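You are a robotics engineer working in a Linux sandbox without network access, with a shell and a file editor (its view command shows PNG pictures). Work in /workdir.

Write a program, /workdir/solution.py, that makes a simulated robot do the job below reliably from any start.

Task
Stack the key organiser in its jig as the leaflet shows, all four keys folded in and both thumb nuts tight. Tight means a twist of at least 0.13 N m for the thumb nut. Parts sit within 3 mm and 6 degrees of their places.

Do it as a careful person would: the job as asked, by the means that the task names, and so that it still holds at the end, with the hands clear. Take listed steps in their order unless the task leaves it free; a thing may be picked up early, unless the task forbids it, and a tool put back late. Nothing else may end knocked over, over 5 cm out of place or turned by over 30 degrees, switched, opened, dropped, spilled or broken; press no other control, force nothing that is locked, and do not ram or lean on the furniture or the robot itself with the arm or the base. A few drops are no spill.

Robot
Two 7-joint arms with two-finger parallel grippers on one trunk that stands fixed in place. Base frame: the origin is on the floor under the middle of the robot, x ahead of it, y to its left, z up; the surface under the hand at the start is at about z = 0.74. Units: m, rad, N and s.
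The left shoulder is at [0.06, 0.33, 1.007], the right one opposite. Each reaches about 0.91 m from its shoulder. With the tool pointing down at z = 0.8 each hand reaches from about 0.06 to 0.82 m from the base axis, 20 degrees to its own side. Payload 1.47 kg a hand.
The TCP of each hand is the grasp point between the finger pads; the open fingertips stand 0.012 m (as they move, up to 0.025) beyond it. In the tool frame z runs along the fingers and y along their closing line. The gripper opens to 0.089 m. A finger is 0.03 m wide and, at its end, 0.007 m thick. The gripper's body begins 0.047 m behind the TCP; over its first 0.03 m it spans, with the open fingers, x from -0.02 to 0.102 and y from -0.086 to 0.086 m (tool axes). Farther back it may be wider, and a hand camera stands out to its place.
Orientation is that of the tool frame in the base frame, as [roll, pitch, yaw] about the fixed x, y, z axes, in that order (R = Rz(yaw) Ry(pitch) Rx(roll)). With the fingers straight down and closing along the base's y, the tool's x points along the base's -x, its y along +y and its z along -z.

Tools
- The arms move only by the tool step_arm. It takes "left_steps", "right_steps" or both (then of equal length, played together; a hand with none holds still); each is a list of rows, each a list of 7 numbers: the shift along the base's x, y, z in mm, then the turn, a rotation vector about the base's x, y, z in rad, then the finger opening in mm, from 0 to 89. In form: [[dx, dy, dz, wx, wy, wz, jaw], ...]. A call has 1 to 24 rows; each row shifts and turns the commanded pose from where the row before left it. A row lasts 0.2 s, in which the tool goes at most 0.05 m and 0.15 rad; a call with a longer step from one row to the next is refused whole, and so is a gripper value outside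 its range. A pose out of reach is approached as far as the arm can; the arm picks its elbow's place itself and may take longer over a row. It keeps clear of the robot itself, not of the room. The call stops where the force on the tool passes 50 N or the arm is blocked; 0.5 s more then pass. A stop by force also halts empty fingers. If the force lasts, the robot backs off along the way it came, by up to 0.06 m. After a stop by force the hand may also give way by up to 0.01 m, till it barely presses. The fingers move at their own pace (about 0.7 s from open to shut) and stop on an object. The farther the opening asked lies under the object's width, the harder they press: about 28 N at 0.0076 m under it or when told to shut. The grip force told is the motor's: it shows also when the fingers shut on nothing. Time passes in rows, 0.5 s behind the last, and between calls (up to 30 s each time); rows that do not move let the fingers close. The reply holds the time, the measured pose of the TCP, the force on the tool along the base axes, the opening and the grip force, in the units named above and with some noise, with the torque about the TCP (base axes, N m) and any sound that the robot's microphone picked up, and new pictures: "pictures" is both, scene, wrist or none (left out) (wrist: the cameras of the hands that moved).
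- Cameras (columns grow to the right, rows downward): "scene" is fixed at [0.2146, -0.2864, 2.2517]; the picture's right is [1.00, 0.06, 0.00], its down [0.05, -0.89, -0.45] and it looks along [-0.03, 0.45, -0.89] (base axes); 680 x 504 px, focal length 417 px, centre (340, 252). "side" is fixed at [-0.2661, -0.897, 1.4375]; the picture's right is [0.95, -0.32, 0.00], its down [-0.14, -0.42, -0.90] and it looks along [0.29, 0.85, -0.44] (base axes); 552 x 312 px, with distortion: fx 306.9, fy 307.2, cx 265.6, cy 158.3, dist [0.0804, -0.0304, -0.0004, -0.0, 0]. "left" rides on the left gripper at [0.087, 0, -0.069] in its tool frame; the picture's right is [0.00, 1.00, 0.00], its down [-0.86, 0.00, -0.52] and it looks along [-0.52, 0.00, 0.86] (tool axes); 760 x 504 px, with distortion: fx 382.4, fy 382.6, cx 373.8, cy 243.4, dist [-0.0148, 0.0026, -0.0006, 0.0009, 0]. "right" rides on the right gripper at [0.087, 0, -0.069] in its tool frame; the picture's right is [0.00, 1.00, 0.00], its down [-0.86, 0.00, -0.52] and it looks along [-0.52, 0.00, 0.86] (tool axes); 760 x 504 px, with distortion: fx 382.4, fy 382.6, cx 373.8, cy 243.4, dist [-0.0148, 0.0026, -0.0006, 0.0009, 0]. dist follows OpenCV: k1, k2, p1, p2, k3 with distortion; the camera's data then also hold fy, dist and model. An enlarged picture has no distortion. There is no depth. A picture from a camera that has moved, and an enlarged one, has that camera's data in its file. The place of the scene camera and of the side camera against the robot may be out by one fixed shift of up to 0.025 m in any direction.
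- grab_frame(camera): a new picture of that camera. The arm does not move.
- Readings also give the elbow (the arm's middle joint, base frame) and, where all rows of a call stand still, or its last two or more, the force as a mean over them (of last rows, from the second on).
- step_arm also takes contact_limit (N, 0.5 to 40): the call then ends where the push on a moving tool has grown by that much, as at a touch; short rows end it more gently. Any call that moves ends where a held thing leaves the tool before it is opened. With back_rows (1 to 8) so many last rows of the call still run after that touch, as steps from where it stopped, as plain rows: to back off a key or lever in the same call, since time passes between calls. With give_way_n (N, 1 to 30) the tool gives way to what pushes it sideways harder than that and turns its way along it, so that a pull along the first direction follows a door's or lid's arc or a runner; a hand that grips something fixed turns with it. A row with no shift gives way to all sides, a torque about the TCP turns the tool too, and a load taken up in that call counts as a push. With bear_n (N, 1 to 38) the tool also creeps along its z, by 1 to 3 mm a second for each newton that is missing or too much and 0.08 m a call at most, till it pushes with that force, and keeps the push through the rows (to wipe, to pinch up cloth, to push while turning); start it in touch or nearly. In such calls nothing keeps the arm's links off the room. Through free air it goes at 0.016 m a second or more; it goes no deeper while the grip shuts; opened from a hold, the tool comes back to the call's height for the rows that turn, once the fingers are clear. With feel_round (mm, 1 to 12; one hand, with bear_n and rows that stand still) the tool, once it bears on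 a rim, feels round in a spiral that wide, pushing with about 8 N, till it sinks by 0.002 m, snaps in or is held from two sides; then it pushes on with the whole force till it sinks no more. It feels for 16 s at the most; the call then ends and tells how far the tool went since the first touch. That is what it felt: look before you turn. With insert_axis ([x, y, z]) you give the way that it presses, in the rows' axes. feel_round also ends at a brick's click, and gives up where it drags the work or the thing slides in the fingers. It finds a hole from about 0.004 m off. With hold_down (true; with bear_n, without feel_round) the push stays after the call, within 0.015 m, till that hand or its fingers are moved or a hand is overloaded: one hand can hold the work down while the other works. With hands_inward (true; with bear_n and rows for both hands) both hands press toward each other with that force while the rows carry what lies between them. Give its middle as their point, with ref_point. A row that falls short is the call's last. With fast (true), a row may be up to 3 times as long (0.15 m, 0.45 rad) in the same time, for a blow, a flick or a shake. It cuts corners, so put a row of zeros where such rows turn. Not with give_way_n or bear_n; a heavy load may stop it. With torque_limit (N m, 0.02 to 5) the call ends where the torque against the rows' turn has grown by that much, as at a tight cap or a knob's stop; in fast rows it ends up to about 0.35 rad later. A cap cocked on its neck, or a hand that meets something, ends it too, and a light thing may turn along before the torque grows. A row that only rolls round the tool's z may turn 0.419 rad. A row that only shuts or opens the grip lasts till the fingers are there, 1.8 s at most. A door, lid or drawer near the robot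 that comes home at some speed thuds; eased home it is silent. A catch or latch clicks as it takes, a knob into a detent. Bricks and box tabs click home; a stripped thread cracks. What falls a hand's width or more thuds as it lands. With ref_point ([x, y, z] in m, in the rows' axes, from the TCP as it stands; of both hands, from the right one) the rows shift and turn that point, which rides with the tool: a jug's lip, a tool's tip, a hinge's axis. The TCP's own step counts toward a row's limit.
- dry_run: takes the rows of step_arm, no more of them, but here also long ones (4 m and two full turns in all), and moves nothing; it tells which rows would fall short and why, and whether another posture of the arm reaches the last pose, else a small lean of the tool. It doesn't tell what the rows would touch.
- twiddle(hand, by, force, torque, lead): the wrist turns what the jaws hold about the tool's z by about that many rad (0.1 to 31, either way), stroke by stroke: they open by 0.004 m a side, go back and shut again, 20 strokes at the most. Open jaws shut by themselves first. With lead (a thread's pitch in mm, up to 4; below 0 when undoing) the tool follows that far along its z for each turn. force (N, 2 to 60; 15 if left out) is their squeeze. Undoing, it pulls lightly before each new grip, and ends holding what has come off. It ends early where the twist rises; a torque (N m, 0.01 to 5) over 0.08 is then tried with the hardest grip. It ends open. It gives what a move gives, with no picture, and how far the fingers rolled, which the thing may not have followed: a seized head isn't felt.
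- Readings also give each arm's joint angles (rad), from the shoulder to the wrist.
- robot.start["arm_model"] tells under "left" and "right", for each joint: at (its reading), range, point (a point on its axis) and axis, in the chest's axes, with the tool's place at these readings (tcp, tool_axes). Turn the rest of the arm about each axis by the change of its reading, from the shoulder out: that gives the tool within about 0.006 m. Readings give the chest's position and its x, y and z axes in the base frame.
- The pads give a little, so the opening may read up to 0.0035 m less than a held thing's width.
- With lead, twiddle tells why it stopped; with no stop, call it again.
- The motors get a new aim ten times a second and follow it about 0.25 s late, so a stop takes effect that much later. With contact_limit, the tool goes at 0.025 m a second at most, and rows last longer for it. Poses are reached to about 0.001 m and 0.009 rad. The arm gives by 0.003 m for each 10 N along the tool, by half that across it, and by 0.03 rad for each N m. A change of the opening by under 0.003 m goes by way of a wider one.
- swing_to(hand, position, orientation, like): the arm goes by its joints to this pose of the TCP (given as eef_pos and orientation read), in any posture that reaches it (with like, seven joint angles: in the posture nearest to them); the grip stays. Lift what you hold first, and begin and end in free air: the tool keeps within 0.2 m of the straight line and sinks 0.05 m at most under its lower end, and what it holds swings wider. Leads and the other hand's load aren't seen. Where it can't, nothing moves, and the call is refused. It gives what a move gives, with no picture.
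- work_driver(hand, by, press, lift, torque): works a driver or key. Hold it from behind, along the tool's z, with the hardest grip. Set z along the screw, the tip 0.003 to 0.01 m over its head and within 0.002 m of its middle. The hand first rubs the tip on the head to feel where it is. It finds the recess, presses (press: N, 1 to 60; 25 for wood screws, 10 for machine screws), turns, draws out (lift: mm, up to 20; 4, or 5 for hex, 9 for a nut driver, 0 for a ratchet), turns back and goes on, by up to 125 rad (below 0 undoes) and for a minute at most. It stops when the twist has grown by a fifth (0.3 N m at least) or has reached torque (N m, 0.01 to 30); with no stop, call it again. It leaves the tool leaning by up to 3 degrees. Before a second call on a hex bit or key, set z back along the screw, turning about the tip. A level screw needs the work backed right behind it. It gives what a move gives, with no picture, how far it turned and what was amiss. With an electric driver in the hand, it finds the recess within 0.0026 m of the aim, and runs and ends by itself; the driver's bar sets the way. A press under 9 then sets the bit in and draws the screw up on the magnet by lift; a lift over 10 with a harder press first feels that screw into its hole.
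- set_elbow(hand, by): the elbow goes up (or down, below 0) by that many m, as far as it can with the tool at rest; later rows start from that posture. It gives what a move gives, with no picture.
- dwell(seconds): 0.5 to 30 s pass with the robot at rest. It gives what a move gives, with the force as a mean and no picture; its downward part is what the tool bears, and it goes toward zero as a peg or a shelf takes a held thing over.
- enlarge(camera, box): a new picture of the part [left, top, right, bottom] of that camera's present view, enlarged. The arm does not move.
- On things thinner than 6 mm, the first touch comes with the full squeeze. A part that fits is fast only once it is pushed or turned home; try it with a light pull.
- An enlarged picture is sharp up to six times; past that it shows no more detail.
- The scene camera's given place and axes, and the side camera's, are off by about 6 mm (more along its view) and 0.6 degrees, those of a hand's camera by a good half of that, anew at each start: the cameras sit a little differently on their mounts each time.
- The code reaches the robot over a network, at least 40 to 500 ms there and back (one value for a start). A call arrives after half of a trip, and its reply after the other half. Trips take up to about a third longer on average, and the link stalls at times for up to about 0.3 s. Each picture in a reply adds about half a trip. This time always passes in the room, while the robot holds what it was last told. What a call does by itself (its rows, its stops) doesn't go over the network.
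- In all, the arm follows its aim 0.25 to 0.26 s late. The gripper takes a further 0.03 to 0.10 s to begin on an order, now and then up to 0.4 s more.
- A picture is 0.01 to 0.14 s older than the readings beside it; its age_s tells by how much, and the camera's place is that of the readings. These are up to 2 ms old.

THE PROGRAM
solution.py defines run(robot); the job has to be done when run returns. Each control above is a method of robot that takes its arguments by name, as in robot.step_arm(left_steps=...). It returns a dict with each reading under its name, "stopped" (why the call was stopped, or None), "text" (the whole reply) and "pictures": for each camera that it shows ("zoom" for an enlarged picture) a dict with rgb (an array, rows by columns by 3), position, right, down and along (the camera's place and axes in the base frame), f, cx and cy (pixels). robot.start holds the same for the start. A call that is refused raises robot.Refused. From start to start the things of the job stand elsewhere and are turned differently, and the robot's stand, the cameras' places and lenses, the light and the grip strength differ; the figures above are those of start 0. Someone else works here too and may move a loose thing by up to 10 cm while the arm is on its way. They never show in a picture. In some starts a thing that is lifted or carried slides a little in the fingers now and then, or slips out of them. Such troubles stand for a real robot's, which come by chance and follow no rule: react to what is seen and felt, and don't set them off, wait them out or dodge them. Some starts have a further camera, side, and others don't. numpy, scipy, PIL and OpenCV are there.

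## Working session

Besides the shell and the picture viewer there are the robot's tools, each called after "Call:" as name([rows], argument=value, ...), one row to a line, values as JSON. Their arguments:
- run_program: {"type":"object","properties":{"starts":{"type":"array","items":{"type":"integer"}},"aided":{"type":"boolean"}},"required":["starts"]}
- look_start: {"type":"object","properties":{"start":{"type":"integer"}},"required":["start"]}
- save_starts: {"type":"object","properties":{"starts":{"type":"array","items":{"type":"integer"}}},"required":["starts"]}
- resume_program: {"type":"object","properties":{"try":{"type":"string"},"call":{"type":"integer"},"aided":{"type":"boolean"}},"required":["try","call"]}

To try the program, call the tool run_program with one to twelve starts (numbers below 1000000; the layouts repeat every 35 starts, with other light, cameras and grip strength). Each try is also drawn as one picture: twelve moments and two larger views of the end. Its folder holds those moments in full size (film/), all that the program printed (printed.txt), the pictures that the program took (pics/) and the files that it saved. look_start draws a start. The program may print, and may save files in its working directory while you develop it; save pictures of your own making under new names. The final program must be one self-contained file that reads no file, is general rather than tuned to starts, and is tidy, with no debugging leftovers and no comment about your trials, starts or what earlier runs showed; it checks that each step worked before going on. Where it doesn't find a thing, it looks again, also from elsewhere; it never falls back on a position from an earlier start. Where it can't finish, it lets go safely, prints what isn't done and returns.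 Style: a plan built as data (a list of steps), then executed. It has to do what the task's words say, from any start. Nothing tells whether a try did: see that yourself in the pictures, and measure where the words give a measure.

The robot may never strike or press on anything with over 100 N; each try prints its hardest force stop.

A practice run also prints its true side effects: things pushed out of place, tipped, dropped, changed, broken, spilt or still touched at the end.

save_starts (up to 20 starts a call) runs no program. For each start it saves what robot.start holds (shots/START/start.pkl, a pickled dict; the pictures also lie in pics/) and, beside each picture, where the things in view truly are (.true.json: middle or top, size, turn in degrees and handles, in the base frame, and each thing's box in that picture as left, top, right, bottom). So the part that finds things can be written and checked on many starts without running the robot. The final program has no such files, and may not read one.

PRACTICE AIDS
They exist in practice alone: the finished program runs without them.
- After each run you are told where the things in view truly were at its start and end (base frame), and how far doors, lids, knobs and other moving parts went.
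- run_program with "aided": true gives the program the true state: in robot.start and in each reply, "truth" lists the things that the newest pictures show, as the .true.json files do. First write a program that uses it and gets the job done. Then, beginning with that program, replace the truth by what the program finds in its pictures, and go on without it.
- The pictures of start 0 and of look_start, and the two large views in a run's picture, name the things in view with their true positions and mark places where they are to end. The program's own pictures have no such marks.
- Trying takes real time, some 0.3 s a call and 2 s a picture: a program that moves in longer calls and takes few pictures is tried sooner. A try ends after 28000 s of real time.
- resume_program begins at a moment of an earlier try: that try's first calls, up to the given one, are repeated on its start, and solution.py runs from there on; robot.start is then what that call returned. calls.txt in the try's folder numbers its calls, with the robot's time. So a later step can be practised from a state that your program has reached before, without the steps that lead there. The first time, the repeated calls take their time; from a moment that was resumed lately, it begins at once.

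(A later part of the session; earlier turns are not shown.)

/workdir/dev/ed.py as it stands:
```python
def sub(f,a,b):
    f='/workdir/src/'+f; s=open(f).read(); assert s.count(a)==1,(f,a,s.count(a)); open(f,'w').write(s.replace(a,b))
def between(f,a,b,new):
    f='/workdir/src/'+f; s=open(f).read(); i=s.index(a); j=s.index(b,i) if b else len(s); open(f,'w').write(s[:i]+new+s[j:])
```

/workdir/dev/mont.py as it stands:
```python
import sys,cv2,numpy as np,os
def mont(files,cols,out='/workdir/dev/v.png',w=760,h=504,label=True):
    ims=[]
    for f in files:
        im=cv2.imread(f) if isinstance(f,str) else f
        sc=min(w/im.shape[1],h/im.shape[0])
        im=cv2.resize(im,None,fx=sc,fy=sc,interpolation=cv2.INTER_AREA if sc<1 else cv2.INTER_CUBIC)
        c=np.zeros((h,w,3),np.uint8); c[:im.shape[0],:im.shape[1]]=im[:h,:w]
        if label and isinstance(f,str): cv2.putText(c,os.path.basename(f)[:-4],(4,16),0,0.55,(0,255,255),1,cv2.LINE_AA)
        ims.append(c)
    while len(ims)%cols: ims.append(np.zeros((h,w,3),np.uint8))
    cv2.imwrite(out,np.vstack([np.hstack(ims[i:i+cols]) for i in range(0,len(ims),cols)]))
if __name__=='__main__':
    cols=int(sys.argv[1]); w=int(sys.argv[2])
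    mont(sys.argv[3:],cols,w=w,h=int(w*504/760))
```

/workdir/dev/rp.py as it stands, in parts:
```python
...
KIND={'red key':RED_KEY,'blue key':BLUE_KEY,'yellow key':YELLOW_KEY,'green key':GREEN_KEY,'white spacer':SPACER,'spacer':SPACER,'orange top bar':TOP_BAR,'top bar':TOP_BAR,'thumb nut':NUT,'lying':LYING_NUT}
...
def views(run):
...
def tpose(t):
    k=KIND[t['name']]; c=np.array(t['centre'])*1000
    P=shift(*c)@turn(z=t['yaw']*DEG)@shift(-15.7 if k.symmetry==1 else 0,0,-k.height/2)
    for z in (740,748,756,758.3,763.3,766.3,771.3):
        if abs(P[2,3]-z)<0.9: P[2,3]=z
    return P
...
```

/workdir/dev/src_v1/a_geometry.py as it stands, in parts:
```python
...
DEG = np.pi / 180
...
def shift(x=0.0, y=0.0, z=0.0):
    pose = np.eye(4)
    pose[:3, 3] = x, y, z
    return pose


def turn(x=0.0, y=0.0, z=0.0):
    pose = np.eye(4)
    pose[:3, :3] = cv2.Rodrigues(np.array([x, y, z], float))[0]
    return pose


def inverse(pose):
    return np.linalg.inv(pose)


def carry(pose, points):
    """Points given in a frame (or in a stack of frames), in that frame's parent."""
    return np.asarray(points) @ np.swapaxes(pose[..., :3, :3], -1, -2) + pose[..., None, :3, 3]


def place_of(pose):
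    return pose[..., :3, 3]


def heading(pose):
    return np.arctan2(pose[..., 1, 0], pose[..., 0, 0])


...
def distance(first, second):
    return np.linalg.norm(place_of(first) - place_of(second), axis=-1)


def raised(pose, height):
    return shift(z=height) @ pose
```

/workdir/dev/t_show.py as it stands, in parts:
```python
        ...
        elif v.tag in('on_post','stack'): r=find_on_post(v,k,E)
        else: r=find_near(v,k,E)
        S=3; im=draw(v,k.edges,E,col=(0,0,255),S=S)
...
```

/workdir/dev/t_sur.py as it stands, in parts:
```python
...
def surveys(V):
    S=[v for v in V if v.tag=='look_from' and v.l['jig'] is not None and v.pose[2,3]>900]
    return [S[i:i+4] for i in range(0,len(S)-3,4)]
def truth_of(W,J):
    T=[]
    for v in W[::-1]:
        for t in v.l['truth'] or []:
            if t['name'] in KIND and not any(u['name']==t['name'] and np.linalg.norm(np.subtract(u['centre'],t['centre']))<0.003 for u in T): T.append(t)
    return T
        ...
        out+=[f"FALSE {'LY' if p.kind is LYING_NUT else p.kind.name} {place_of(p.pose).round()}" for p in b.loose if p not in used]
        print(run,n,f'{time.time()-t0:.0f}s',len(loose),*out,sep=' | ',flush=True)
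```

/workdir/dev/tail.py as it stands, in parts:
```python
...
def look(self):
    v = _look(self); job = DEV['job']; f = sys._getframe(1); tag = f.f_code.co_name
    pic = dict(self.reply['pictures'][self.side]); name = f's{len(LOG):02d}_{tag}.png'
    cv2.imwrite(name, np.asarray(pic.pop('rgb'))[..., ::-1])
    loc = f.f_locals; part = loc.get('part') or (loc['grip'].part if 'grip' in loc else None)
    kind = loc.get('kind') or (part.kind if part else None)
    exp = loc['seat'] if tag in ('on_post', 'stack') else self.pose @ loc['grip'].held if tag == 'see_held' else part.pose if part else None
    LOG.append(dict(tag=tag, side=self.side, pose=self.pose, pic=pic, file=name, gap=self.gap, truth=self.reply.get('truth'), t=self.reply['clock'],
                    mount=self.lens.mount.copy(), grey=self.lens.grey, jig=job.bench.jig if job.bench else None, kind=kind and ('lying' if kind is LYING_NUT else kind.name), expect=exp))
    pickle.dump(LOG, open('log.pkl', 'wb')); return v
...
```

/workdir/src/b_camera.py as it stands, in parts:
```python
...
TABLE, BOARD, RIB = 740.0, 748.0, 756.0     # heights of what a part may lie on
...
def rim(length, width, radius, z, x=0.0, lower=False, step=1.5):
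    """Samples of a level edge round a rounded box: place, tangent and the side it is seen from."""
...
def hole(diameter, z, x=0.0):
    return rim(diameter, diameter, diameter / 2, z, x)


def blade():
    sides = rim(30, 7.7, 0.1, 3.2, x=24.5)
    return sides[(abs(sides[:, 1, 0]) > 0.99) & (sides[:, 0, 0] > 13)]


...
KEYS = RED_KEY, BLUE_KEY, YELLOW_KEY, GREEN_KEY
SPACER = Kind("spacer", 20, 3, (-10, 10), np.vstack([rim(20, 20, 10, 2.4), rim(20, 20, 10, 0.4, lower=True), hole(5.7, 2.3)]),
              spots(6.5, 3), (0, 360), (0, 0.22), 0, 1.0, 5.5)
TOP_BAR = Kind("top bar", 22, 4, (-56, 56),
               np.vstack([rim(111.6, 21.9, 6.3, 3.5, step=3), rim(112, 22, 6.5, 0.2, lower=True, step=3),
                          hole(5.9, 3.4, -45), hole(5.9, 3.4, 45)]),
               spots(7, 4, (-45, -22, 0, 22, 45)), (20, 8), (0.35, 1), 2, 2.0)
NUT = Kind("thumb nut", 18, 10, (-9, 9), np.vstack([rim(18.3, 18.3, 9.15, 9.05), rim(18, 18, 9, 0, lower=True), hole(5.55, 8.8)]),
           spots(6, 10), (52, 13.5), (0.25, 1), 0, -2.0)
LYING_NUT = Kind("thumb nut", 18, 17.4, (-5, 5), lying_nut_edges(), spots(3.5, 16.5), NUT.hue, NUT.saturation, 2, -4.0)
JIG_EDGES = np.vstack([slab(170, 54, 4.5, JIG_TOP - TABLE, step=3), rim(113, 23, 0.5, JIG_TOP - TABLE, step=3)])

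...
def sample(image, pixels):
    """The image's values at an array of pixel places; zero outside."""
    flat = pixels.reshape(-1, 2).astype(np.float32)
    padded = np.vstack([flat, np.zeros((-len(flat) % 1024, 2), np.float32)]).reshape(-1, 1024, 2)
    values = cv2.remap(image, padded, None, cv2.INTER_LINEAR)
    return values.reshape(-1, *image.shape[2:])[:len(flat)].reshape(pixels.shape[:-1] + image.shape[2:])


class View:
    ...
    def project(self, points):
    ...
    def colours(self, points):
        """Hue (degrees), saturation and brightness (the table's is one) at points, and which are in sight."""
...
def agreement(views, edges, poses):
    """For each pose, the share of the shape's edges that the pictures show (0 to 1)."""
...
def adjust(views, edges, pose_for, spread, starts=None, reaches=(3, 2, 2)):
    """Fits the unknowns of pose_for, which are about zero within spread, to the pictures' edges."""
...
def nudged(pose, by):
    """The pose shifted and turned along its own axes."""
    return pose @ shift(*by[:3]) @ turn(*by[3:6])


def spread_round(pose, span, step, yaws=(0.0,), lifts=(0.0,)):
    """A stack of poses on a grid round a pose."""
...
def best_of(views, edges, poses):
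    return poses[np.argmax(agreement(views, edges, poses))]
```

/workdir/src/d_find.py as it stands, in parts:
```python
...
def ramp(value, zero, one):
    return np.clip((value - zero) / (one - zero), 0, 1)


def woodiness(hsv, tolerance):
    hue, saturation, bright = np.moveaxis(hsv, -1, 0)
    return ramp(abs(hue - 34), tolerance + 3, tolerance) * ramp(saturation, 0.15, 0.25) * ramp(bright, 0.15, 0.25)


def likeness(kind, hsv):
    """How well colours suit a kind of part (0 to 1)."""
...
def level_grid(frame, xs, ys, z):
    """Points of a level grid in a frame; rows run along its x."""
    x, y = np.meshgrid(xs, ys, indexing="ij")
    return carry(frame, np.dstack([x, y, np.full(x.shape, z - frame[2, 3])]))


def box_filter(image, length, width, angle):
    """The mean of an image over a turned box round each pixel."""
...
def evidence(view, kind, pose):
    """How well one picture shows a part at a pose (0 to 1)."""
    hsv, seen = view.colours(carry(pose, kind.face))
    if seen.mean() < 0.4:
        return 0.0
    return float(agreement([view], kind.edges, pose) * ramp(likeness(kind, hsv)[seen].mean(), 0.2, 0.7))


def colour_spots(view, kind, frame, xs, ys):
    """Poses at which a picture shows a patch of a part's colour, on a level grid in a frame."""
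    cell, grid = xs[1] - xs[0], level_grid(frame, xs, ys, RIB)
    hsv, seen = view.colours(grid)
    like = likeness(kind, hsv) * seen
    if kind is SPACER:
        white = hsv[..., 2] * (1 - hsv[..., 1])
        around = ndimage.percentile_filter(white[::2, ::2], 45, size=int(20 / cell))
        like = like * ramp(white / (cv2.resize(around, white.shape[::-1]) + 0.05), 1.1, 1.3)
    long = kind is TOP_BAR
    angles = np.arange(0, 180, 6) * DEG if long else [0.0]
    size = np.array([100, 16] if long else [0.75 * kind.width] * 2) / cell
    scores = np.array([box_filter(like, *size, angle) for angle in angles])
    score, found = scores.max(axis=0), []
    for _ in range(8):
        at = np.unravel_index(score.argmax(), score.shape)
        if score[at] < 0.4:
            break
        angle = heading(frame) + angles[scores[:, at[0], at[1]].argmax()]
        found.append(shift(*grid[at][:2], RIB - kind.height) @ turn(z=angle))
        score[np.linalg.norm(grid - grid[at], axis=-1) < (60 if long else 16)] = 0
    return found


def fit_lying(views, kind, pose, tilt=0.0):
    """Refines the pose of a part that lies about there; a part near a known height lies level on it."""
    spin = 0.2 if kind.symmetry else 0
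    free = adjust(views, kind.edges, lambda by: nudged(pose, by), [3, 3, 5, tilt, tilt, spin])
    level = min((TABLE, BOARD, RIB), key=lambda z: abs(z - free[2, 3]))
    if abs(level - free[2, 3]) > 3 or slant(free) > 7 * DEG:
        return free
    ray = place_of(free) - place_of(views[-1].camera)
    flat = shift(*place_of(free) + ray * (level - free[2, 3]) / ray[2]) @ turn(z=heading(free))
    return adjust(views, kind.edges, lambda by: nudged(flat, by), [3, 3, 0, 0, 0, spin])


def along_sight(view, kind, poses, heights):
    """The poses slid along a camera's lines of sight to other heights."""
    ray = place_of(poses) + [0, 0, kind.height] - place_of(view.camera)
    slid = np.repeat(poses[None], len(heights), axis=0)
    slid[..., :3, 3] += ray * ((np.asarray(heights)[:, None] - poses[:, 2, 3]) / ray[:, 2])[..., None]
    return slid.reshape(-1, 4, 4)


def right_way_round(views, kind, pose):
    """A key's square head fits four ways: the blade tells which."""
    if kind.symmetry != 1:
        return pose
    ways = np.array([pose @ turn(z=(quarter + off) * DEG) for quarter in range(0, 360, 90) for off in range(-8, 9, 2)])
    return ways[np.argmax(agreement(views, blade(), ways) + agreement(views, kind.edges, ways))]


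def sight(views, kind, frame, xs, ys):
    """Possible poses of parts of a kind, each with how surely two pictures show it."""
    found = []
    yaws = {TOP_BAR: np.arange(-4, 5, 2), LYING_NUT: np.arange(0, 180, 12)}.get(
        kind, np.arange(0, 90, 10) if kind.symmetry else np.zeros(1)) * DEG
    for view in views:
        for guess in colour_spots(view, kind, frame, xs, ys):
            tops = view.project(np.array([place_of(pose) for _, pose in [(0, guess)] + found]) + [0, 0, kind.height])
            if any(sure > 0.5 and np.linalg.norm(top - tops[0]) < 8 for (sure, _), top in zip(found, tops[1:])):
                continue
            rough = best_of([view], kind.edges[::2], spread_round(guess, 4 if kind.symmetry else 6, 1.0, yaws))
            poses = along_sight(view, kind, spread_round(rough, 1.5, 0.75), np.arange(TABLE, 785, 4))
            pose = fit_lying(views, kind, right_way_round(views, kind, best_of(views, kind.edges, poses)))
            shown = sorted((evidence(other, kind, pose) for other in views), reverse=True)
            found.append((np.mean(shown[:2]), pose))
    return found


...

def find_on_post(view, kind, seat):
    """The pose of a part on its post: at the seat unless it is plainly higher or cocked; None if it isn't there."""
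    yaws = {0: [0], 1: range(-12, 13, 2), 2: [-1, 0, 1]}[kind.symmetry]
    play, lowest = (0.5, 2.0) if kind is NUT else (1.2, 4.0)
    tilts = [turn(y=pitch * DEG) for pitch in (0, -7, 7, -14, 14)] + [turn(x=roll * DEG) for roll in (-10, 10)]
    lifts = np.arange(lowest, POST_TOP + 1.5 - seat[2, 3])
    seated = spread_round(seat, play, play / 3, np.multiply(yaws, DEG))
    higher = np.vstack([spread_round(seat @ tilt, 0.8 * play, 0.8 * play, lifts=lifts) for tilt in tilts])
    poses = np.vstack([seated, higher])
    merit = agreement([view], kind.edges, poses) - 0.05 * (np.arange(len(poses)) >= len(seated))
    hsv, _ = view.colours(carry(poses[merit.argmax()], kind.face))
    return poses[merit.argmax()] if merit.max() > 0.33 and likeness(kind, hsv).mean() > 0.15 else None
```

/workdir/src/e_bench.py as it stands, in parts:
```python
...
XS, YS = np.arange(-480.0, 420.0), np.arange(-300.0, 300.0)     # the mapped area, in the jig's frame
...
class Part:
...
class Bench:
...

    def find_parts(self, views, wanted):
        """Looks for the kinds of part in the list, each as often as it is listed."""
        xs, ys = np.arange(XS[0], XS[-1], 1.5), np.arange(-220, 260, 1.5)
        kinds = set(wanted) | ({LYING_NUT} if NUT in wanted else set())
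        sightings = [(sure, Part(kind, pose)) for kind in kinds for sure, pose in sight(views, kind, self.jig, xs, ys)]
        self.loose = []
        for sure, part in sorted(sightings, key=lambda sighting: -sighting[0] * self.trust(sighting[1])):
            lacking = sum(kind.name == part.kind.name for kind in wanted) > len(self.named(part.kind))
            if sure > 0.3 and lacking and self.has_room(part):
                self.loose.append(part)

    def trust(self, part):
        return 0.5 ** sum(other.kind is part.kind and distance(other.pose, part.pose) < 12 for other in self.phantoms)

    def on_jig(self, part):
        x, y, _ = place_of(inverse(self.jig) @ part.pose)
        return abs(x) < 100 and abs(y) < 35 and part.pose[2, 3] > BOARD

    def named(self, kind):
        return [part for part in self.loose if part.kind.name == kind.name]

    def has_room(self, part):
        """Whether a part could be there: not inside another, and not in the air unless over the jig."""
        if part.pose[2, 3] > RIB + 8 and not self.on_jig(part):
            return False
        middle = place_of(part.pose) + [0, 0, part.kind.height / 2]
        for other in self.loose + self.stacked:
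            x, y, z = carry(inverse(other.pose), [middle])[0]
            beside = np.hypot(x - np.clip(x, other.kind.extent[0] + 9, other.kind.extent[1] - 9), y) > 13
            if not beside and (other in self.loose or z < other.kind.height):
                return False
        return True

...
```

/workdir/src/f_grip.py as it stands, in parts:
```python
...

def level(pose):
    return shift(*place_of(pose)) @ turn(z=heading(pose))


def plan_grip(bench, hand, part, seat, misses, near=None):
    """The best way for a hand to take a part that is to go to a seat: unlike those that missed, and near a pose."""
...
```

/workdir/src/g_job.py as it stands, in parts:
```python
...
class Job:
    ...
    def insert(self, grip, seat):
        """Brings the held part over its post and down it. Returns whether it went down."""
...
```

```bash
cd /workdir/dev; cat > t_cand.py <<'E'
"t_cand.py run n kind : lists the candidates of one kind in one survey"
from t_sur import *
for a in sys.argv[1:]:
    run,n,name=a.split(':'); V,J=views(run); W=surveys(V)[int(n)]; k=KIND[name]; print(a)
    xs, ys = np.arange(XS[0], XS[-1], 1.5), np.arange(-220, 260, 1.5)
    for t in truth_of(W,J):
        if KIND[t['name']].name==k.name:
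            P=tpose(t); print('  true',place_of(P),'evid',[round(evidence(v,k,P),2) for v in W],'agree',[round(float(agreement([v],k.edges,P)),2) for v in W],'hsv',[np.median(v.colours(carry(P,k.face))[0],axis=0).round(2).tolist() if v.colours(carry(P,k.face))[1].mean()>.4 else None for v in W])
    for v in W: print('  spots',[place_of(p)[:2].round().astype(int).tolist() for p in colour_spots(v,k,J,xs,ys)])
    for s,p in sorted(sight(W,k,J,xs,ys),key=lambda c:-c[0])[:6]: print('  cand %.2f'%s,place_of(p).round(),[round(evidence(v,k,p),2) for v in W])
E
python3 t_cand.py 019_start105:0:spacer "019_start105:1:top bar" "019_start96:1:thumb nut" 019_start96:1:lying "019_start96:2:yellow key" 019_start96:6:spacer "019_start113:2:thumb nut"
```

```text
019_start105:0:spacer
  true [ 677. -113.  756.] evid [0.0, 0.84, 0.86, 0.88] agree [0.0, 0.84, 0.86, 0.88] hsv [None, [18.59000015258789, 0.029999999329447746, 1.6699999570846558], [16.75, 0.019999999552965164, 1.7599999904632568], [345.6300048828125, 0.029999999329447746, 1.649999976158142]]
  true [ 673. -173.  756.] evid [0.0, 0.86, 0.87, 0.85] agree [0.0, 0.86, 0.87, 0.85] hsv [None, [19.280000686645508, 0.029999999329447746, 1.659999966621399], [181.50999450683594, 0.019999999552965164, 1.7699999809265137], [23.479999542236328, 0.029999999329447746, 1.659999966621399]]
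  spots [[843, 189], [851, 224], [450, 179], [851, 83], [450, 161], [851, 270], [852, 99], [845, 159]]
  spots [[851, 93], [845, 216], [851, 248], [450, 67], [851, 110], [842, 200], [851, 174], [726, -214]]
  spots [[852, 119], [852, 135], [849, 267], [845, 237], [842, 221], [477, -103], [450, -31], [448, -11]]
  spots [[587, -304], [851, 140], [441, -151], [475, -251], [451, -134], [560, -313], [854, 111], [450, -118]]
  cand 0.38 [ 480. -100.  761.] [0.0, 0.0, 0.47, 0.3]
  cand 0.33 [849. 203. 744.] [0.26, 0.38, 0.28, 0.0]
  cand 0.32 [ 586. -305.  756.] [0.0, 0.0, 0.3, 0.33]
  cand 0.31 [ 451. -157.  781.] [0.0, 0.0, 0.23, 0.39]
  cand 0.31 [830.  89. 786.] [0.31, 0.31, 0.19, 0.28]
  cand 0.31 [824. 197. 784.] [0.3, 0.31, 0.29, 0.0]
019_start105:1:top bar
  true [ 731. -146.  756.] evid [0.0, 0.8, 0.8, 0.8] agree [0.0, 0.8, 0.8, 0.8] hsv [None, [23.149999618530273, 0.800000011920929, 1.6799999475479126], [22.6299991607666, 0.7900000214576721, 1.5399999618530273], [22.56999969482422, 0.7699999809265137, 1.659999966621399]]
  spots []
  spots [[729, -129]]
  spots [[733, -141], [730, -201], [732, -81]]
  spots [[730, -139], [730, -199], [733, -79]]
  cand 0.65 [ 738. -144.  740.] [0.0, 0.62, 0.58, 0.69]
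  cand 0.40 [ 734. -195.  743.] [0.0, 0.49, 0.28, 0.31]
  cand 0.34 [720. -90. 783.] [0.0, 0.43, 0.25, 0.13]
  cand 0.30 [ 727. -190.  760.] [0.0, 0.0, 0.28, 0.32]
  cand 0.22 [721. -81. 779.] [0.0, 0.27, 0.16, 0.08]
019_start96:1:thumb nut
  true [ 880. -191.  740.] evid [0.0, 0.0, 0.0, 0.0] agree [0.0, 0.0, 0.0, 0.0] hsv [None, None, None, None]
  true [ 602. -200.  748.] evid [0.0, 0.66, 0.0, 0.44] agree [0.0, 0.66, 0.8, 0.8] hsv [None, [40.91999816894531, 0.5400000214576721, 1.6200000047683716], [36.709999084472656, 0.18000000715255737, 1.559999942779541], [42.52000045776367, 0.20000000298023224, 1.7000000476837158]]
  spots [[773, 349], [755, 349], [599, 207], [739, 346], [742, 363], [764, 363], [773, 387], [757, 385]]
  spots [[781, 408], [599, 208], [779, 426], [806, 426], [752, 423], [734, 423], [554, 345], [539, 354]]
  spots [[599, 208], [793, -293], [655, -365], [817, -293], [776, -293], [671, -365], [700, -353], [847, -293]]
  spots [[841, -459], [827, -450], [670, -381], [625, -378], [691, -375], [706, -384], [841, -441], [653, -380]]
  cand 0.50 [598. 214. 752.] [0.51, 0.47, 0.48, 0.0]
  cand 0.49 [598. 214. 752.] [0.5, 0.48, 0.48, 0.0]
  cand 0.35 [599. 212. 748.] [0.37, 0.3, 0.33, 0.0]
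  cand 0.33 [ 775. -297.  740.] [0.0, 0.0, 0.37, 0.3]
  cand 0.30 [ 697. -361.  756.] [0.0, 0.0, 0.28, 0.32]
  cand 0.25 [ 652. -352.  756.] [0.0, 0.0, 0.36, 0.13]
019_start96:1:lying
  true [ 880. -191.  740.] evid [0.0, 0.0, 0.0, 0.0] agree [0.0, 0.0, 0.0, 0.0] hsv [None, None, None, None]
  true [ 602. -200.  748.] evid [0.0, 0.15, 0.0, 0.22] agree [0.0, 0.17, 0.23, 0.27] hsv [None, [39.720001220703125, 0.5199999809265137, 1.4800000190734863], [36.619998931884766, 0.20999999344348907, 1.559999942779541], [44.04999923706055, 0.3499999940395355, 1.5399999618530273]]
  spots [[773, 349], [755, 349], [599, 207], [739, 346], [742, 363], [764, 363], [773, 387], [757, 385]]
  spots [[781, 408], [599, 208], [779, 426], [806, 426], [752, 423], [734, 423], [554, 345], [539, 354]]
  spots [[599, 208], [793, -293], [655, -365], [817, -293], [776, -293], [671, -365], [700, -353], [847, -293]]
  spots [[841, -459], [827, -450], [670, -381], [625, -378], [691, -375], [706, -384], [841, -441], [653, -380]]
  cand 0.47 [600. 203. 743.] [0.28, 0.47, 0.47, 0.0]
  cand 0.47 [600. 203. 743.] [0.28, 0.47, 0.47, 0.0]
  cand 0.44 [ 769. -289.  748.] [0.0, 0.0, 0.35, 0.52]
  cand 0.41 [ 811. -290.  740.] [0.0, 0.0, 0.27, 0.56]
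  cand 0.38 [ 850. -291.  734.] [0.0, 0.0, 0.2, 0.56]
  cand 0.35 [ 790. -290.  740.] [0.0, 0.0, 0.26, 0.45]
019_start96:2:yellow key
  true [597.8 213.7 756. ] evid [0.75, 0.0, 0.0, 0.0] agree [0.75, 0.0, 0.42, 0.0] hsv [[46.040000915527344, 0.7900000214576721, 1.4700000286102295], None, None, None]
  spots [[598, 211], [877, 240]]
  spots [[805, -291], [788, -293], [821, -293], [877, 256], [863, -291], [844, -291], [686, 189]]
  spots [[841, -446], [835, -461], [617, -380], [827, -437], [817, -291]]
  spots [[841, -458], [835, -443], [733, 6]]
  cand 0.47 [ 840. -451.  748.] [0.0, 0.0, 0.45, 0.5]
  cand 0.44 [ 840. -451.  748.] [0.0, 0.0, 0.43, 0.46]
  cand 0.40 [591. 215. 740.] [0.81, 0.0, 0.0, 0.0]
  cand 0.34 [ 839. -445.  745.] [0.0, 0.0, 0.34, 0.35]
  cand 0.32 [ 830. -433.  775.] [0.0, 0.0, 0.32, 0.32]
  cand 0.22 [863. 237. 777.] [0.34, 0.1, 0.0, 0.0]
019_start96:6:spacer
  true [650.  21. 740.] evid [0.79, 0.83, 0.85, 0.8] agree [0.79, 0.83, 0.85, 0.8] hsv [[336.260009765625, 0.019999999552965164, 1.5299999713897705], [333.42999267578125, 0.019999999552965164, 1.6699999570846558], [355.1400146484375, 0.019999999552965164, 1.4700000286102295], [356.17999267578125, 0.029999999329447746, 1.5700000524520874]]
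  true [ 701. -233.  748.] evid [0.0, 0.82, 0.79, 0.76] agree [0.0, 0.82, 0.79, 0.76] hsv [None, [334.6499938964844, 0.009999999776482582, 1.690000057220459], [337.17999267578125, 0.029999999329447746, 1.649999976158142], [342.1499938964844, 0.029999999329447746, 1.6200000047683716]]
  spots [[887, 208], [880, 172], [899, 255], [893, 225], [901, -101], [901, 18], [886, 187], [895, 109]]
  spots [[881, 201], [887, 228], [878, 184], [899, -77], [901, 43], [899, 277], [892, 244], [701, -228]]
  spots [[883, 222], [490, -65], [898, -167], [854, -309], [880, 205], [637, -360], [898, -47], [887, 244]]
  spots [[637, -363], [883, 84], [896, -330], [611, -362], [856, -458], [701, -233], [479, -188], [898, -20]]
  cand 0.81 [ 701. -232.  748.] [0.0, 0.79, 0.82, 0.81]
  cand 0.33 [867. 206. 785.] [0.33, 0.33, 0.26, 0.0]
  cand 0.33 [869. 212. 784.] [0.29, 0.37, 0.29, 0.0]
  cand 0.32 [888. 166. 740.] [0.35, 0.29, 0.0, 0.0]
  cand 0.31 [ 844. -304.  764.] [0.0, 0.0, 0.34, 0.28]
  cand 0.31 [861. 178. 785.] [0.3, 0.32, 0.29, 0.0]
019_start113:2:thumb nut
  true [797. -87. 740.] evid [0.78, 0.83, 0.82, 0.81] agree [0.78, 0.83, 0.82, 0.81] hsv [[41.7400016784668, 0.47999998927116394, 1.5099999904632568], [47.380001068115234, 0.2800000011920929, 1.600000023841858], [42.31999969482422, 0.3499999940395355, 1.6200000047683716], [43.31999969482422, 0.41999998688697815, 1.8200000524520874]]
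  true [ 575. -158.  748.] evid [0.0, 0.0, 0.75, 0.0] agree [0.57, 0.0, 0.75, 0.03] hsv [None, None, [41.5, 0.550000011920929, 1.5399999618530273], None]
  spots [[594, 171], [794, -73], [915, 237], [930, 41], [908, 216], [902, 185], [838, 428], [838, 404]]
  spots [[914, 251], [930, 65], [796, -84], [929, -52], [908, 228], [902, 195], [920, -84], [919, -168]]
  spots [[843, -459], [834, -445], [590, 169], [930, 92], [796, -87], [574, -158], [929, -27], [591, 186]]
  spots [[843, -459], [834, -445], [794, -97], [731, 0], [929, 3], [919, -120], [729, 42], [920, -36]]
  cand 0.83 [797. -87. 740.] [0.79, 0.83, 0.83, 0.81]
  cand 0.50 [591. 173. 753.] [0.52, 0.0, 0.47, 0.0]
  cand 0.50 [591. 173. 753.] [0.52, 0.0, 0.47, 0.0]
  cand 0.42 [896. 231. 784.] [0.47, 0.36, 0.0, 0.0]
  cand 0.40 [588. 173. 748.] [0.49, 0.0, 0.31, 0.0]
  cand 0.38 [894. 231. 784.] [0.43, 0.33, 0.0, 0.0]
```

```bash
cd /workdir/dev; cat > /tmp/n.py <<'E'
import sys; sys.path.insert(0,'/workdir/dev')
from rp import *
ims=[]
for run in ('017_start70','017_start75','019_start105','019_start110'):
    V,J=views(run)
    for i,v in enumerate(V):
        if v.l['kind']=='thumb nut' and v.tag=='see_held':
            E=v.l['expect']; t=min([t for t in v.l['truth'] if t['name']=='thumb nut'],key=lambda t:distance(tpose(t),E))
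            F=inverse(v.pose); print(run,i,place_of(F@E),place_of(F@tpose(t)),t['tilt'],round(v.gap,1))
            P=v.pose@shift(*place_of(F@E))@turn(x=np.pi)
            g=np.arange(-14,20,0.1); X,Y=np.meshgrid(g,g,indexing='ij'); pts=carry(P,np.dstack([-X,Y-3,0*X+10]).reshape(-1,3)).reshape(len(g),len(g),3)
            im=sample(v.rgb,v.project(pts))[::-1,:,::-1]; im=(255*np.clip(im/np.percentile(im,97),0,1)**0.7).astype('u1').copy()
            c=(170,199)
            for r in (3,4,8,9): 
                for a in range(0,360,15): cv2.circle(im,(int(c[0]+10*r*np.cos(a*DEG)),int(c[1]+10*r*np.sin(a*DEG))),0,(255,0,0),-1)
            cv2.putText(im,f'{run[-3:]}:{i}',(4,16),0,.5,(0,255,255)); ims.append(im)
mont(ims[:12],4,w=450,h=450)
E
python3 /tmp/n.py; cat t_model.py | head -40
```

```text
017_start70 53 [0.6 0.  7.6] [ 0.5 -0.1  7.2] 1 16.7
019_start105 59 [0.1 0.  1.7] [ 0.1 -0.3  1.7] 0 16.7
019_start110 45 [-0.2  0.   3.6] [1.8 0.2 0.5] 1 17.1
019_start110 52 [-0.1  0.   0.4] [-0.3 -0.4  0.7] 0 17.8
from rp import *
np.set_printoptions(precision=2)
D={}
for run in sys.argv[1:]:
    V,J=views(run)
    for v in V:
        if v.tag!='pick' or v.l['kind']=='lying': continue
        k=KIND[v.l['kind']]; E=v.l['expect']; T=[t for t in v.l['truth'] if KIND.get(t['name']) is k]
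        if not T: continue
        t=min(T,key=lambda t:distance(tpose(t),E)); P=tpose(t)
        if P[2,3]>757 or distance(P,E)>4 or t['tilt']>2: continue
        r=find_near(v,k,P)
        if r is None or abs(r[2,3]-P[2,3])>.5: continue
        D.setdefault(k.name[-3:],[]).append((v,k,P,r))
def rimn(l,w,r,z,x=0,lower=False,n=48):
    per=2*(l+w)-8*r+2*np.pi*r; e=rim(l,w,r,z,x,lower,step=per/(n+.7)); assert len(e)==n,(len(e),n); return e
def model(name,p):
    if name=='key':
        tl,tw,tr,tz,bl,bz,hd,hz,cx,bw=p; b=blade().copy(); b[:,0,1]*=bw/8
        return np.vstack([rimn(tl,tw,tr,tz,cx),rimn(bl,22,6.5,bz,cx,True),rimn(hd,hd,hd/2,hz,n=16),b])
    if name=='bar':
        tl,tw,tr,tz,bz,hd,hz=p
        return np.vstack([rimn(tl,tw,tr,tz,n=84),rimn(112,22,6.5,bz,0,True,84),rimn(hd,hd,hd/2,hz,45,n=16),rimn(hd,hd,hd/2,hz,-45,n=16)])
    td,tz,bz,hd,hz=p; bd=20 if name=='cer' else 18
    return np.vstack([rimn(td,td,td/2,tz,n=40),rimn(bd,bd,bd/2,bz,0,True,40),rimn(hd,hd,hd/2,hz,n=16)])
P0={'key':[21.5,21.5,6.2,4.2,22,.3,5.6,4.6,.6,7.8],'cer':[19.8,2.7,.6,5.7,2.7],'nut':[18,9.5,.3,5.3,9.3],'bar':[111.5,21.5,6.2,3.7,.3,5.7,3.7]}
for name,items in D.items():
    p=np.array(P0[name],float); n=len(p); q=np.zeros((len(items),3))
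    base=[r@shift(-.8 if name=='key' else 0) for v,k,P,r in items]
    for it in range(3):
        e=model(name,p); F=[]
        for (v,k,P,r),B,qq in zip(items,base,q):
            pose=B@shift(*qq[:2])@turn(z=qq[2]/50); px,nn,seen=v.trace(e,pose); F.append((seen,)+find_edges(v,e,pose,3 if it==0 else 2)[1:])
        def f(u):
            e=model(name,u[:n]); out=[(u[:n]-P0[name])*.5]
            for (v,k,P,r),B,qq,(seen,fp,fn,w) in zip(items,base,u[n:].reshape(-1,3),F):
                pose=B@shift(*qq[:2])@turn(z=qq[2]/50); g=w*np.sum((v.project(carry(pose,e[seen,0]))-fp)*fn,1)
                out+=[g/(1+(g/.7)**2)**.25,np.r_[qq[2]*.05]]
            X=np.array([(place_of(B@shift(*qq[:2]))-place_of(P))@level(v.pose)[:3,0] for (v,k,P,r),B,qq in zip(items,base,u[n:].reshape(-1,3))])
            return np.concatenate(out+[[X.mean()*60]])
```

View /workdir/dev/v.png

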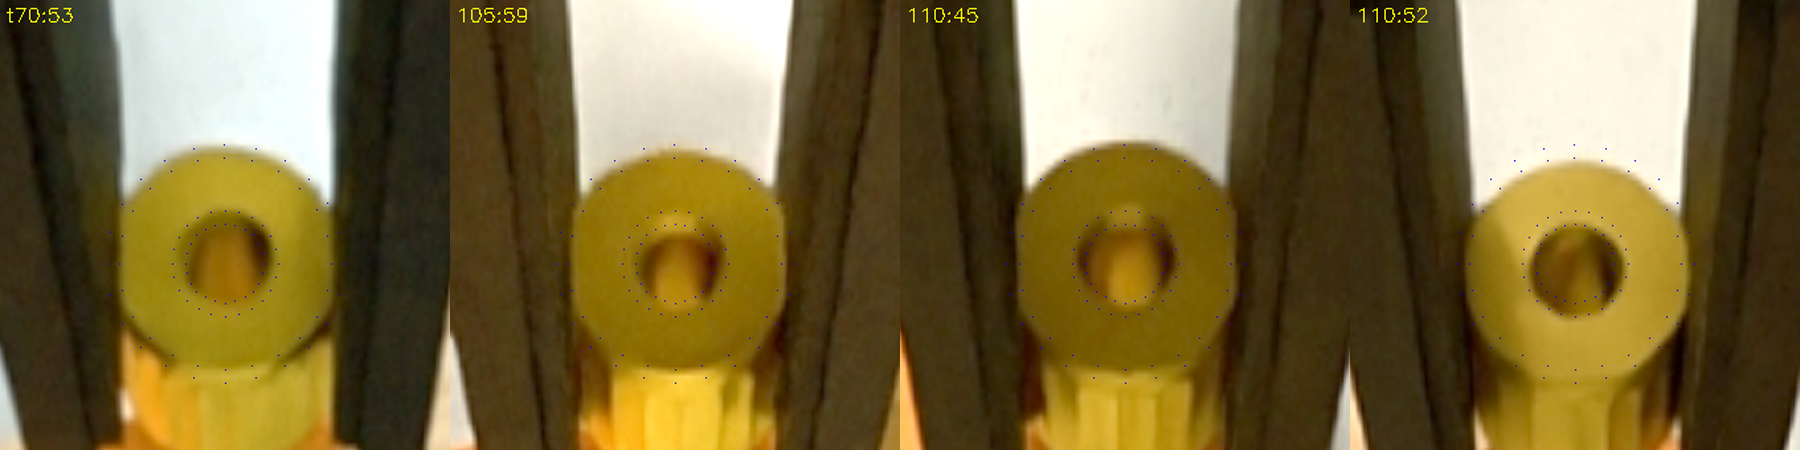

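```bash
cd /workdir; cp -r src dev/src_v2; cat > /tmp/e1.py <<'E'
import sys; sys.path.insert(0,'/workdir/dev')
from ed import *
sub('b_camera.py','''JIG_EDGES = ''','''HELD_NUT_EDGES = np.vstack([rim(18, 18, 9, 9.05, lower=True) * [[1], [1], [-1]], rim(18, 18, 9, 0, lower=True), hole(7, 10)])
JIG_EDGES = ''')
between('d_find.py','def colour_spots(','def along_sight(','''def colour_spots(view, kind, frame, xs, ys):
    """Poses at which a picture shows a patch of a part's colour and size, on a level grid in a frame."""
    cell, grid = xs[1] - xs[0], level_grid(frame, xs, ys, RIB)
    hsv, seen = view.colours(grid)
    like = likeness(kind, hsv) * seen
    if kind is SPACER:
        white = hsv[..., 2] * (1 - hsv[..., 1])
        around = ndimage.percentile_filter(white[::2, ::2], 45, size=int(20 / cell))
        like = like * ramp(white / (cv2.resize(around, white.shape[::-1]) + 0.05), 1.1, 1.3)
    long = kind is TOP_BAR
    angles = np.arange(0, 180, 5) * DEG if long else [0.0]
    inner = np.array([110, 19] if long else [0.8 * kind.width] * 2) / cell
    outer = inner + 24 / cell
    share = inner.prod() / outer.prod()
    scores = np.array([(box_filter(like, *inner, angle) - box_filter(like, *outer, angle)) / (1 - share) for angle in angles])
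    score, found = scores.max(axis=0), []
    for _ in range(14):
        at = np.unravel_index(score.argmax(), score.shape)
        if score[at] < 0.22:
            break
        angle = heading(frame) + angles[scores[:, at[0], at[1]].argmax()]
        found.append(shift(*grid[at][:2], RIB - kind.height) @ turn(z=angle))
        score[np.linalg.norm(grid - grid[at], axis=-1) < (80 if long else 16)] = 0
    return found


def fit_lying(views, kind, pose, rise=0.0, tilt=0.0):
    """Refines the pose of a part that lies about there, with its height and tilt free by so much."""
    spread = [3, 3, rise, tilt, tilt, 0.2 * bool(kind.symmetry)]
    return adjust(views, kind.edges, lambda by: nudged(pose, by), spread)


def fit_resting(views, kind, pose):
    """Fits a part's height too; near the table, a board or a rib it lies on that."""
    free = fit_lying(views, kind, pose, rise=5)
    level = min((TABLE, BOARD, RIB), key=lambda z: abs(z - free[2, 3]))
    if abs(level - free[2, 3]) > 3 and free[2, 3] > TABLE:
        return free
    return fit_lying(views, kind, along_sight(views[-1], kind, free[None], [level])[0])


''')
between('d_find.py','def sight(','def find_on_post(','''def certainty(views, kind, pose):
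    """How surely the pictures show a part at a pose (0 to 1); None if none of them covers the place."""
    shown = sorted((value for value in (evidence(view, kind, pose) for view in views) if value is not None), reverse=True)
    return np.mean((shown + [0.6 * shown[0]])[:2]) if shown else None


def sight(views, kind, frame, xs, ys):
    """Possible poses of parts of a kind, each with its certainty."""
    found = []
    yaws = {TOP_BAR: np.arange(-4, 5, 2), LYING_NUT: np.arange(0, 180, 12)}.get(
        kind, np.arange(0, 90, 10) if kind.symmetry else np.zeros(1)) * DEG
    for view in views:
        for guess in colour_spots(view, kind, frame, xs, ys):
            tops = view.project(np.array([place_of(pose) for _, pose in [(0, guess)] + found]) + [0, 0, kind.height])
            if any(sure > 0.72 and np.linalg.norm(top - tops[0]) < 8 for (sure, _), top in zip(found, tops[1:])):
                continue
            rough = best_of([view], kind.edges[::2], spread_round(guess, 4 if kind.symmetry else 6, 1.0, yaws))
            if agreement([view], kind.edges, rough) < 0.3:
                continue
            poses = along_sight(view, kind, spread_round(rough, 1.5, 0.75), np.arange(TABLE, 785, 4))
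            pose = fit_resting(views, kind, right_way_round(views, kind, best_of(views, kind.edges, poses)))
            found.append((certainty(views, kind, pose) or 0.0, pose))
    return found


def find_near(views, kind, pose):
    """The pose of a part that should lie about there, from close pictures; None if it doesn't.

    It is taken to rest as was thought, unless another height, or else a tilt, fits plainly better."""
    view, middle = views[-1], shift(z=kind.height / 2)
    yaws = (np.arange(-12, 13, 3) if kind.symmetry else np.zeros(1)) * DEG
    rough = right_way_round([view], kind, best_of([view], kind.edges[::2], spread_round(pose, 5, 1.0, yaws)))
    heights = along_sight(view, kind, spread_round(level(rough), 0.5, 0.5), pose[2, 3] + np.arange(-16, 17, 4))
    fits = [fit_lying(views, kind, rough), fit_resting(views, kind, best_of(views, kind.edges, heights))]
    if agreement(views, kind.edges, np.array(fits)).max() < 0.68:
        tilts = [turn(*tilt * np.array([np.cos(way), np.sin(way)])) for tilt in np.arange(10, 61, 10) * DEG
                 for way in np.arange(0, 360, 30) * DEG]
        tilted = np.vstack([spread_round(level(rough) @ middle @ tilt @ inverse(middle), 3, 1.5) for tilt in tilts])
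        fits.append(fit_lying(views, kind, best_of([view], kind.edges[::2], tilted), rise=4, tilt=0.1))
    merit = agreement(views, kind.edges, np.array(fits)) - 0.05 * np.arange(len(fits))
    pose = fits[merit.argmax()]
    hsv, _ = view.colours(carry(pose, kind.face))
    like = likeness(kind, hsv).mean()
    mistaken = like < 0.1 or kind in KEYS and max(likeness(key, hsv).mean() for key in KEYS) > like + 0.4
    return pose if merit.max() > 0.42 and not mistaken else None


def grain(view, pose):
    """The direction of a board's grain round a pose; its ribs run that way."""
    steps = np.arange(-35, 35, 0.5)
    hsv, seen = view.colours(level_grid(shift(*place_of(pose)), steps, steps, BOARD))
    wood = ndimage.binary_erosion(seen & (woodiness(hsv, 14) > 0.5), iterations=5)
    fine = ndimage.gaussian_laplace(np.log(hsv[..., 2] + 0.02), 1.5)
    along_x, along_y = np.gradient(fine)
    slope = (along_x + 1j * along_y)[wood]
    return np.angle(np.sum(slope ** 2 / (abs(slope) ** 2 + 1e-12))) / 2 + 90 * DEG


def find_held(view, kind, pose):
    """The pose of a held part, which may have slid along the pads and tipped between them; None if it isn't seen."""
    edges = HELD_NUT_EDGES if kind is NUT else kind.edges
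    moves = np.array(list(itertools.product(range(-10, 11), range(-5, 6), range(-30, 31, 6))), float)
    poses = np.array([pose @ shift(x, 0, z) @ turn(y=pitch * DEG) for x, z, pitch in moves])
    merit = agreement([view], edges, poses) * (1 - 0.1 * np.tanh(np.linalg.norm(moves / [3, 3, 6], axis=1)))
    tops = place_of(inverse(view.pose) @ poses @ shift(z=kind.height))
    rough, spin = poses[np.argmax(merit * (tops[:, 2] < 0.5))], 0.03 * bool(kind.symmetry)
    fits = [adjust([view], edges, lambda by: nudged(pose, by), [0.7, 0.5, 0.3, 0, 0, spin]),
            adjust([view], edges, lambda by: nudged(rough, by), [1.5, 0.5, 1.5, 0, 0.02, spin])]
    stayed, slid = agreement([view], edges, np.array(fits))
    return fits[int(slid > stayed + 0.03)] if max(stayed, slid) > 0.25 else None


def find_swung(view, kind, seat):
    """The pose of a key that lies on its seat, whichever way it has swung round the post."""
    rough = best_of([view], blade(), spread_round(seat, 0, 1, np.arange(-70, 70, 0.5) * DEG))
    pose = best_of([view], kind.edges, spread_round(rough, 0.9, 0.45, np.arange(-4, 4.1, 0.5) * DEG))
    return adjust([view], kind.edges, lambda by: nudged(pose, by), [0.5, 0.5, 0, 0, 0, 0.03])


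''')
sub('d_find.py','''    """How well one picture shows a part at a pose (0 to 1)."""''','''    """How well one picture shows a part at a pose (0 to 1); None if it doesn't cover the place."""''')
sub('d_find.py','''    if seen.mean() < 0.4:
        return 0.0
    return float(agreement([view], kind.edges, pose) * ramp(likeness(kind, hsv)[seen].mean(), 0.2, 0.7))''','''    if seen.mean() < 0.4:
        return None
    return float(agreement([view], kind.edges, pose) * ramp(likeness(kind, hsv)[seen].mean(), 0.1, 0.6))''')
sub('f_grip.py','''def level(pose):
    return shift(*place_of(pose)) @ turn(z=heading(pose))


''','')
sub('a_geometry.py','''def raised(pose, height):''','''def level(pose):
    return shift(*place_of(pose)) @ turn(z=heading(pose))


def raised(pose, height):''')
sub('d_find.py','''    level = min((TABLE, BOARD, RIB), key=lambda z: abs(z - free[2, 3]))
    if abs(level - free[2, 3]) > 3 and free[2, 3] > TABLE:
        return free
    return fit_lying(views, kind, along_sight(views[-1], kind, free[None], [level])[0])''','''    support = min((TABLE, BOARD, RIB), key=lambda z: abs(z - free[2, 3]))
    if abs(support - free[2, 3]) > 3 and free[2, 3] > TABLE:
        return free
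    return fit_lying(views, kind, along_sight(views[-1], kind, free[None], [support])[0])''')
between('e_bench.py','    def find_parts(','    def trust(','''    def find_parts(self, views, wanted):
        """Looks for the kinds of part in the list, each as often as it is listed; what is out of sight is kept."""
        xs, ys = np.arange(XS[0], XS[-1], 1.5), np.arange(-220, 260, 1.5)
        kinds = sorted(set(wanted) | ({LYING_NUT} if NUT in wanted else set()), key=lambda kind: kind.height)
        sightings = [(sure, Part(kind, pose)) for kind in kinds for sure, pose in sight(views, kind, self.jig, xs, ys)]
        for part in self.loose:
            sure = certainty(views, part.kind, part.pose)
            sightings.append((0.6 if sure is None else sure, part))
        self.loose = []
        for sure, part in sorted(sightings, key=lambda sighting: -sighting[0] * self.trust(sighting[1])):
            lacking = sum(kind.name == part.kind.name for kind in wanted) > len(self.named(part.kind))
            if sure > 0.3 and lacking and self.has_room(part):
                self.loose.append(part)

''')
sub('e_bench.py','''        """Whether a part could be there: not inside another, and not in the air unless over the jig."""
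        if part.pose[2, 3] > RIB + 8 and not self.on_jig(part):
            return False''','''        """Whether a part could be there: not inside another thing, and not in the air unless over the jig."""
        x, y, _ = place_of(inverse(self.jig) @ part.pose)
        ground = self.ground[abs(XS - x).argmin(), abs(YS - y).argmin()]
        if ground > RIB + 15 or part.pose[2, 3] > RIB + 8 and not self.on_jig(part):
            return False''')
E
python3 /tmp/e1.py; cd dev; sed -i 's/else: r=find_near(v,k,E)/else: r=find_near([v],k,E)/' t_show.py; sed -i 's/round(evidence(v,k,\([pP]\)),2)/round(evidence(v,k,\1) or 0,2)/g' t_cand.py
sed -i "s/print(run,n,f'{time.time()-t0:.0f}s',len(loose)/print(run,n,f'{time.time()-t0:.0f}s',' '.join('%d'%(100*(certainty(W,p.kind,p.pose) or 0)) for p in b.loose)/" t_sur.py
(python3 t_sur.py 019_start105 019_start110 019_start113 019_start96 016_start43 016_start48 > /tmp/a.txt 2>&1 &  python3 t_sur.py 016_start61 016_start66 017_start47:0,1,2,5 017_start70:0,1,3,4 017_start75:0,1,2,3 017_start78 > /tmp/b.txt 2>&1; wait); cat /tmp/a.txt /tmp/b.txt
```

```text
019_start105 | 0 | 32s | 87 86 86 84 79 76 74 71 70
019_start105 | 1 | 27s | 88 87 86 82 80 80 73
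019_start105 | 2 | 21s | 86 83 76
019_start105 | 3 | 12s | 85 84
019_start110 | 0 | 23s | 85 84 82 82 78 78 75 74 72
019_start110 | 1 | 19s | 87 86 84 78 75 74 74 | off orange top bar [ 2.  1. -5.] tilt0
019_start113 | 0 | 19s | 85 84 81 80 77 76 72 71 69
019_start113 | 1 | 17s | 83 81 79 78 75 73
019_start113 | 2 | 27s | 86 82 75 71 71 60
019_start96 | 0 | 33s | 86 84 78 76 75 73 73 72 72
019_start96 | 1 | 19s | 84 80 78 78 74 63 46 | MISS thumb nut [ 880. -191.  740.] tilt0 | FALSE LY [ 759. -336.  756.]
019_start96 | 2 | 22s | 86 83 79 77 73 70 64 | off yellow key [ -7.   2. -16.] tilt0
019_start96 | 3 | 22s | 88 80 77 75 75 74 73
019_start96 | 4 | 18s | 84 81 78 78 73 72 34 | MISS thumb nut [ 880. -191.  740.] tilt0 | FALSE thumb nut [ 696. -348.  760.]
019_start96 | 5 | 27s | 85 82 79 78 74 70 64 | off yellow key [ -6.   1. -13.] tilt0
019_start96 | 6 | 25s | 85 81 77 76 75 74 71
016_start43 | 0 | 22s | 85 85 81 80 75 74 73 68 66
016_start48 | 0 | 23s | 87 86 79 78 78 75 75 68 66
016_start61 | 0 | 30s | 86 86 80 75 75 74 74 69 69
016_start66 | 0 | 30s | 88 88 85 82 78 77 77 74 69
017_start47 | 0 | 23s | 84 83 83 82 78 76 75 68 65
017_start47 | 1 | 19s | 86 81 80 77 76 71
017_start47 | 2 | 24s | 83 83 81 73 70 69
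017_start47 | 5 | 21s | 82 80 73 72 70 38 | MISS white spacer [743.  83. 762.] tilt30 | FALSE spacer [ 637. -254.  761.]
017_start70 | 0 | 21s | 87 87 86 85 78 78 75 73 69
017_start70 | 1 | 19s | 87 87 81 80 79 74
017_start70 | 3 | 10s | 85
017_start70 | 4 | 10s | 83
017_start75 | 0 | 26s | 86 85 84 82 79 78 74 73 70
017_start75 | 1 | 18s | 85 85 85 79 78 76 74 | off white spacer [ 1. -1.  0.] tilt180
017_start75 | 2 | 9s | 86 60 | off thumb nut [ 0. -0. -3.] tilt90
017_start75 | 3 | 6s | 85 83
017_start78 | 0 | 20s | 88 87 84 78 76 75 75 70 67
017_start78 | 1 | 17s | 83 79 78 75 70 | off orange top bar [ 0. -0. -3.] tilt0
```

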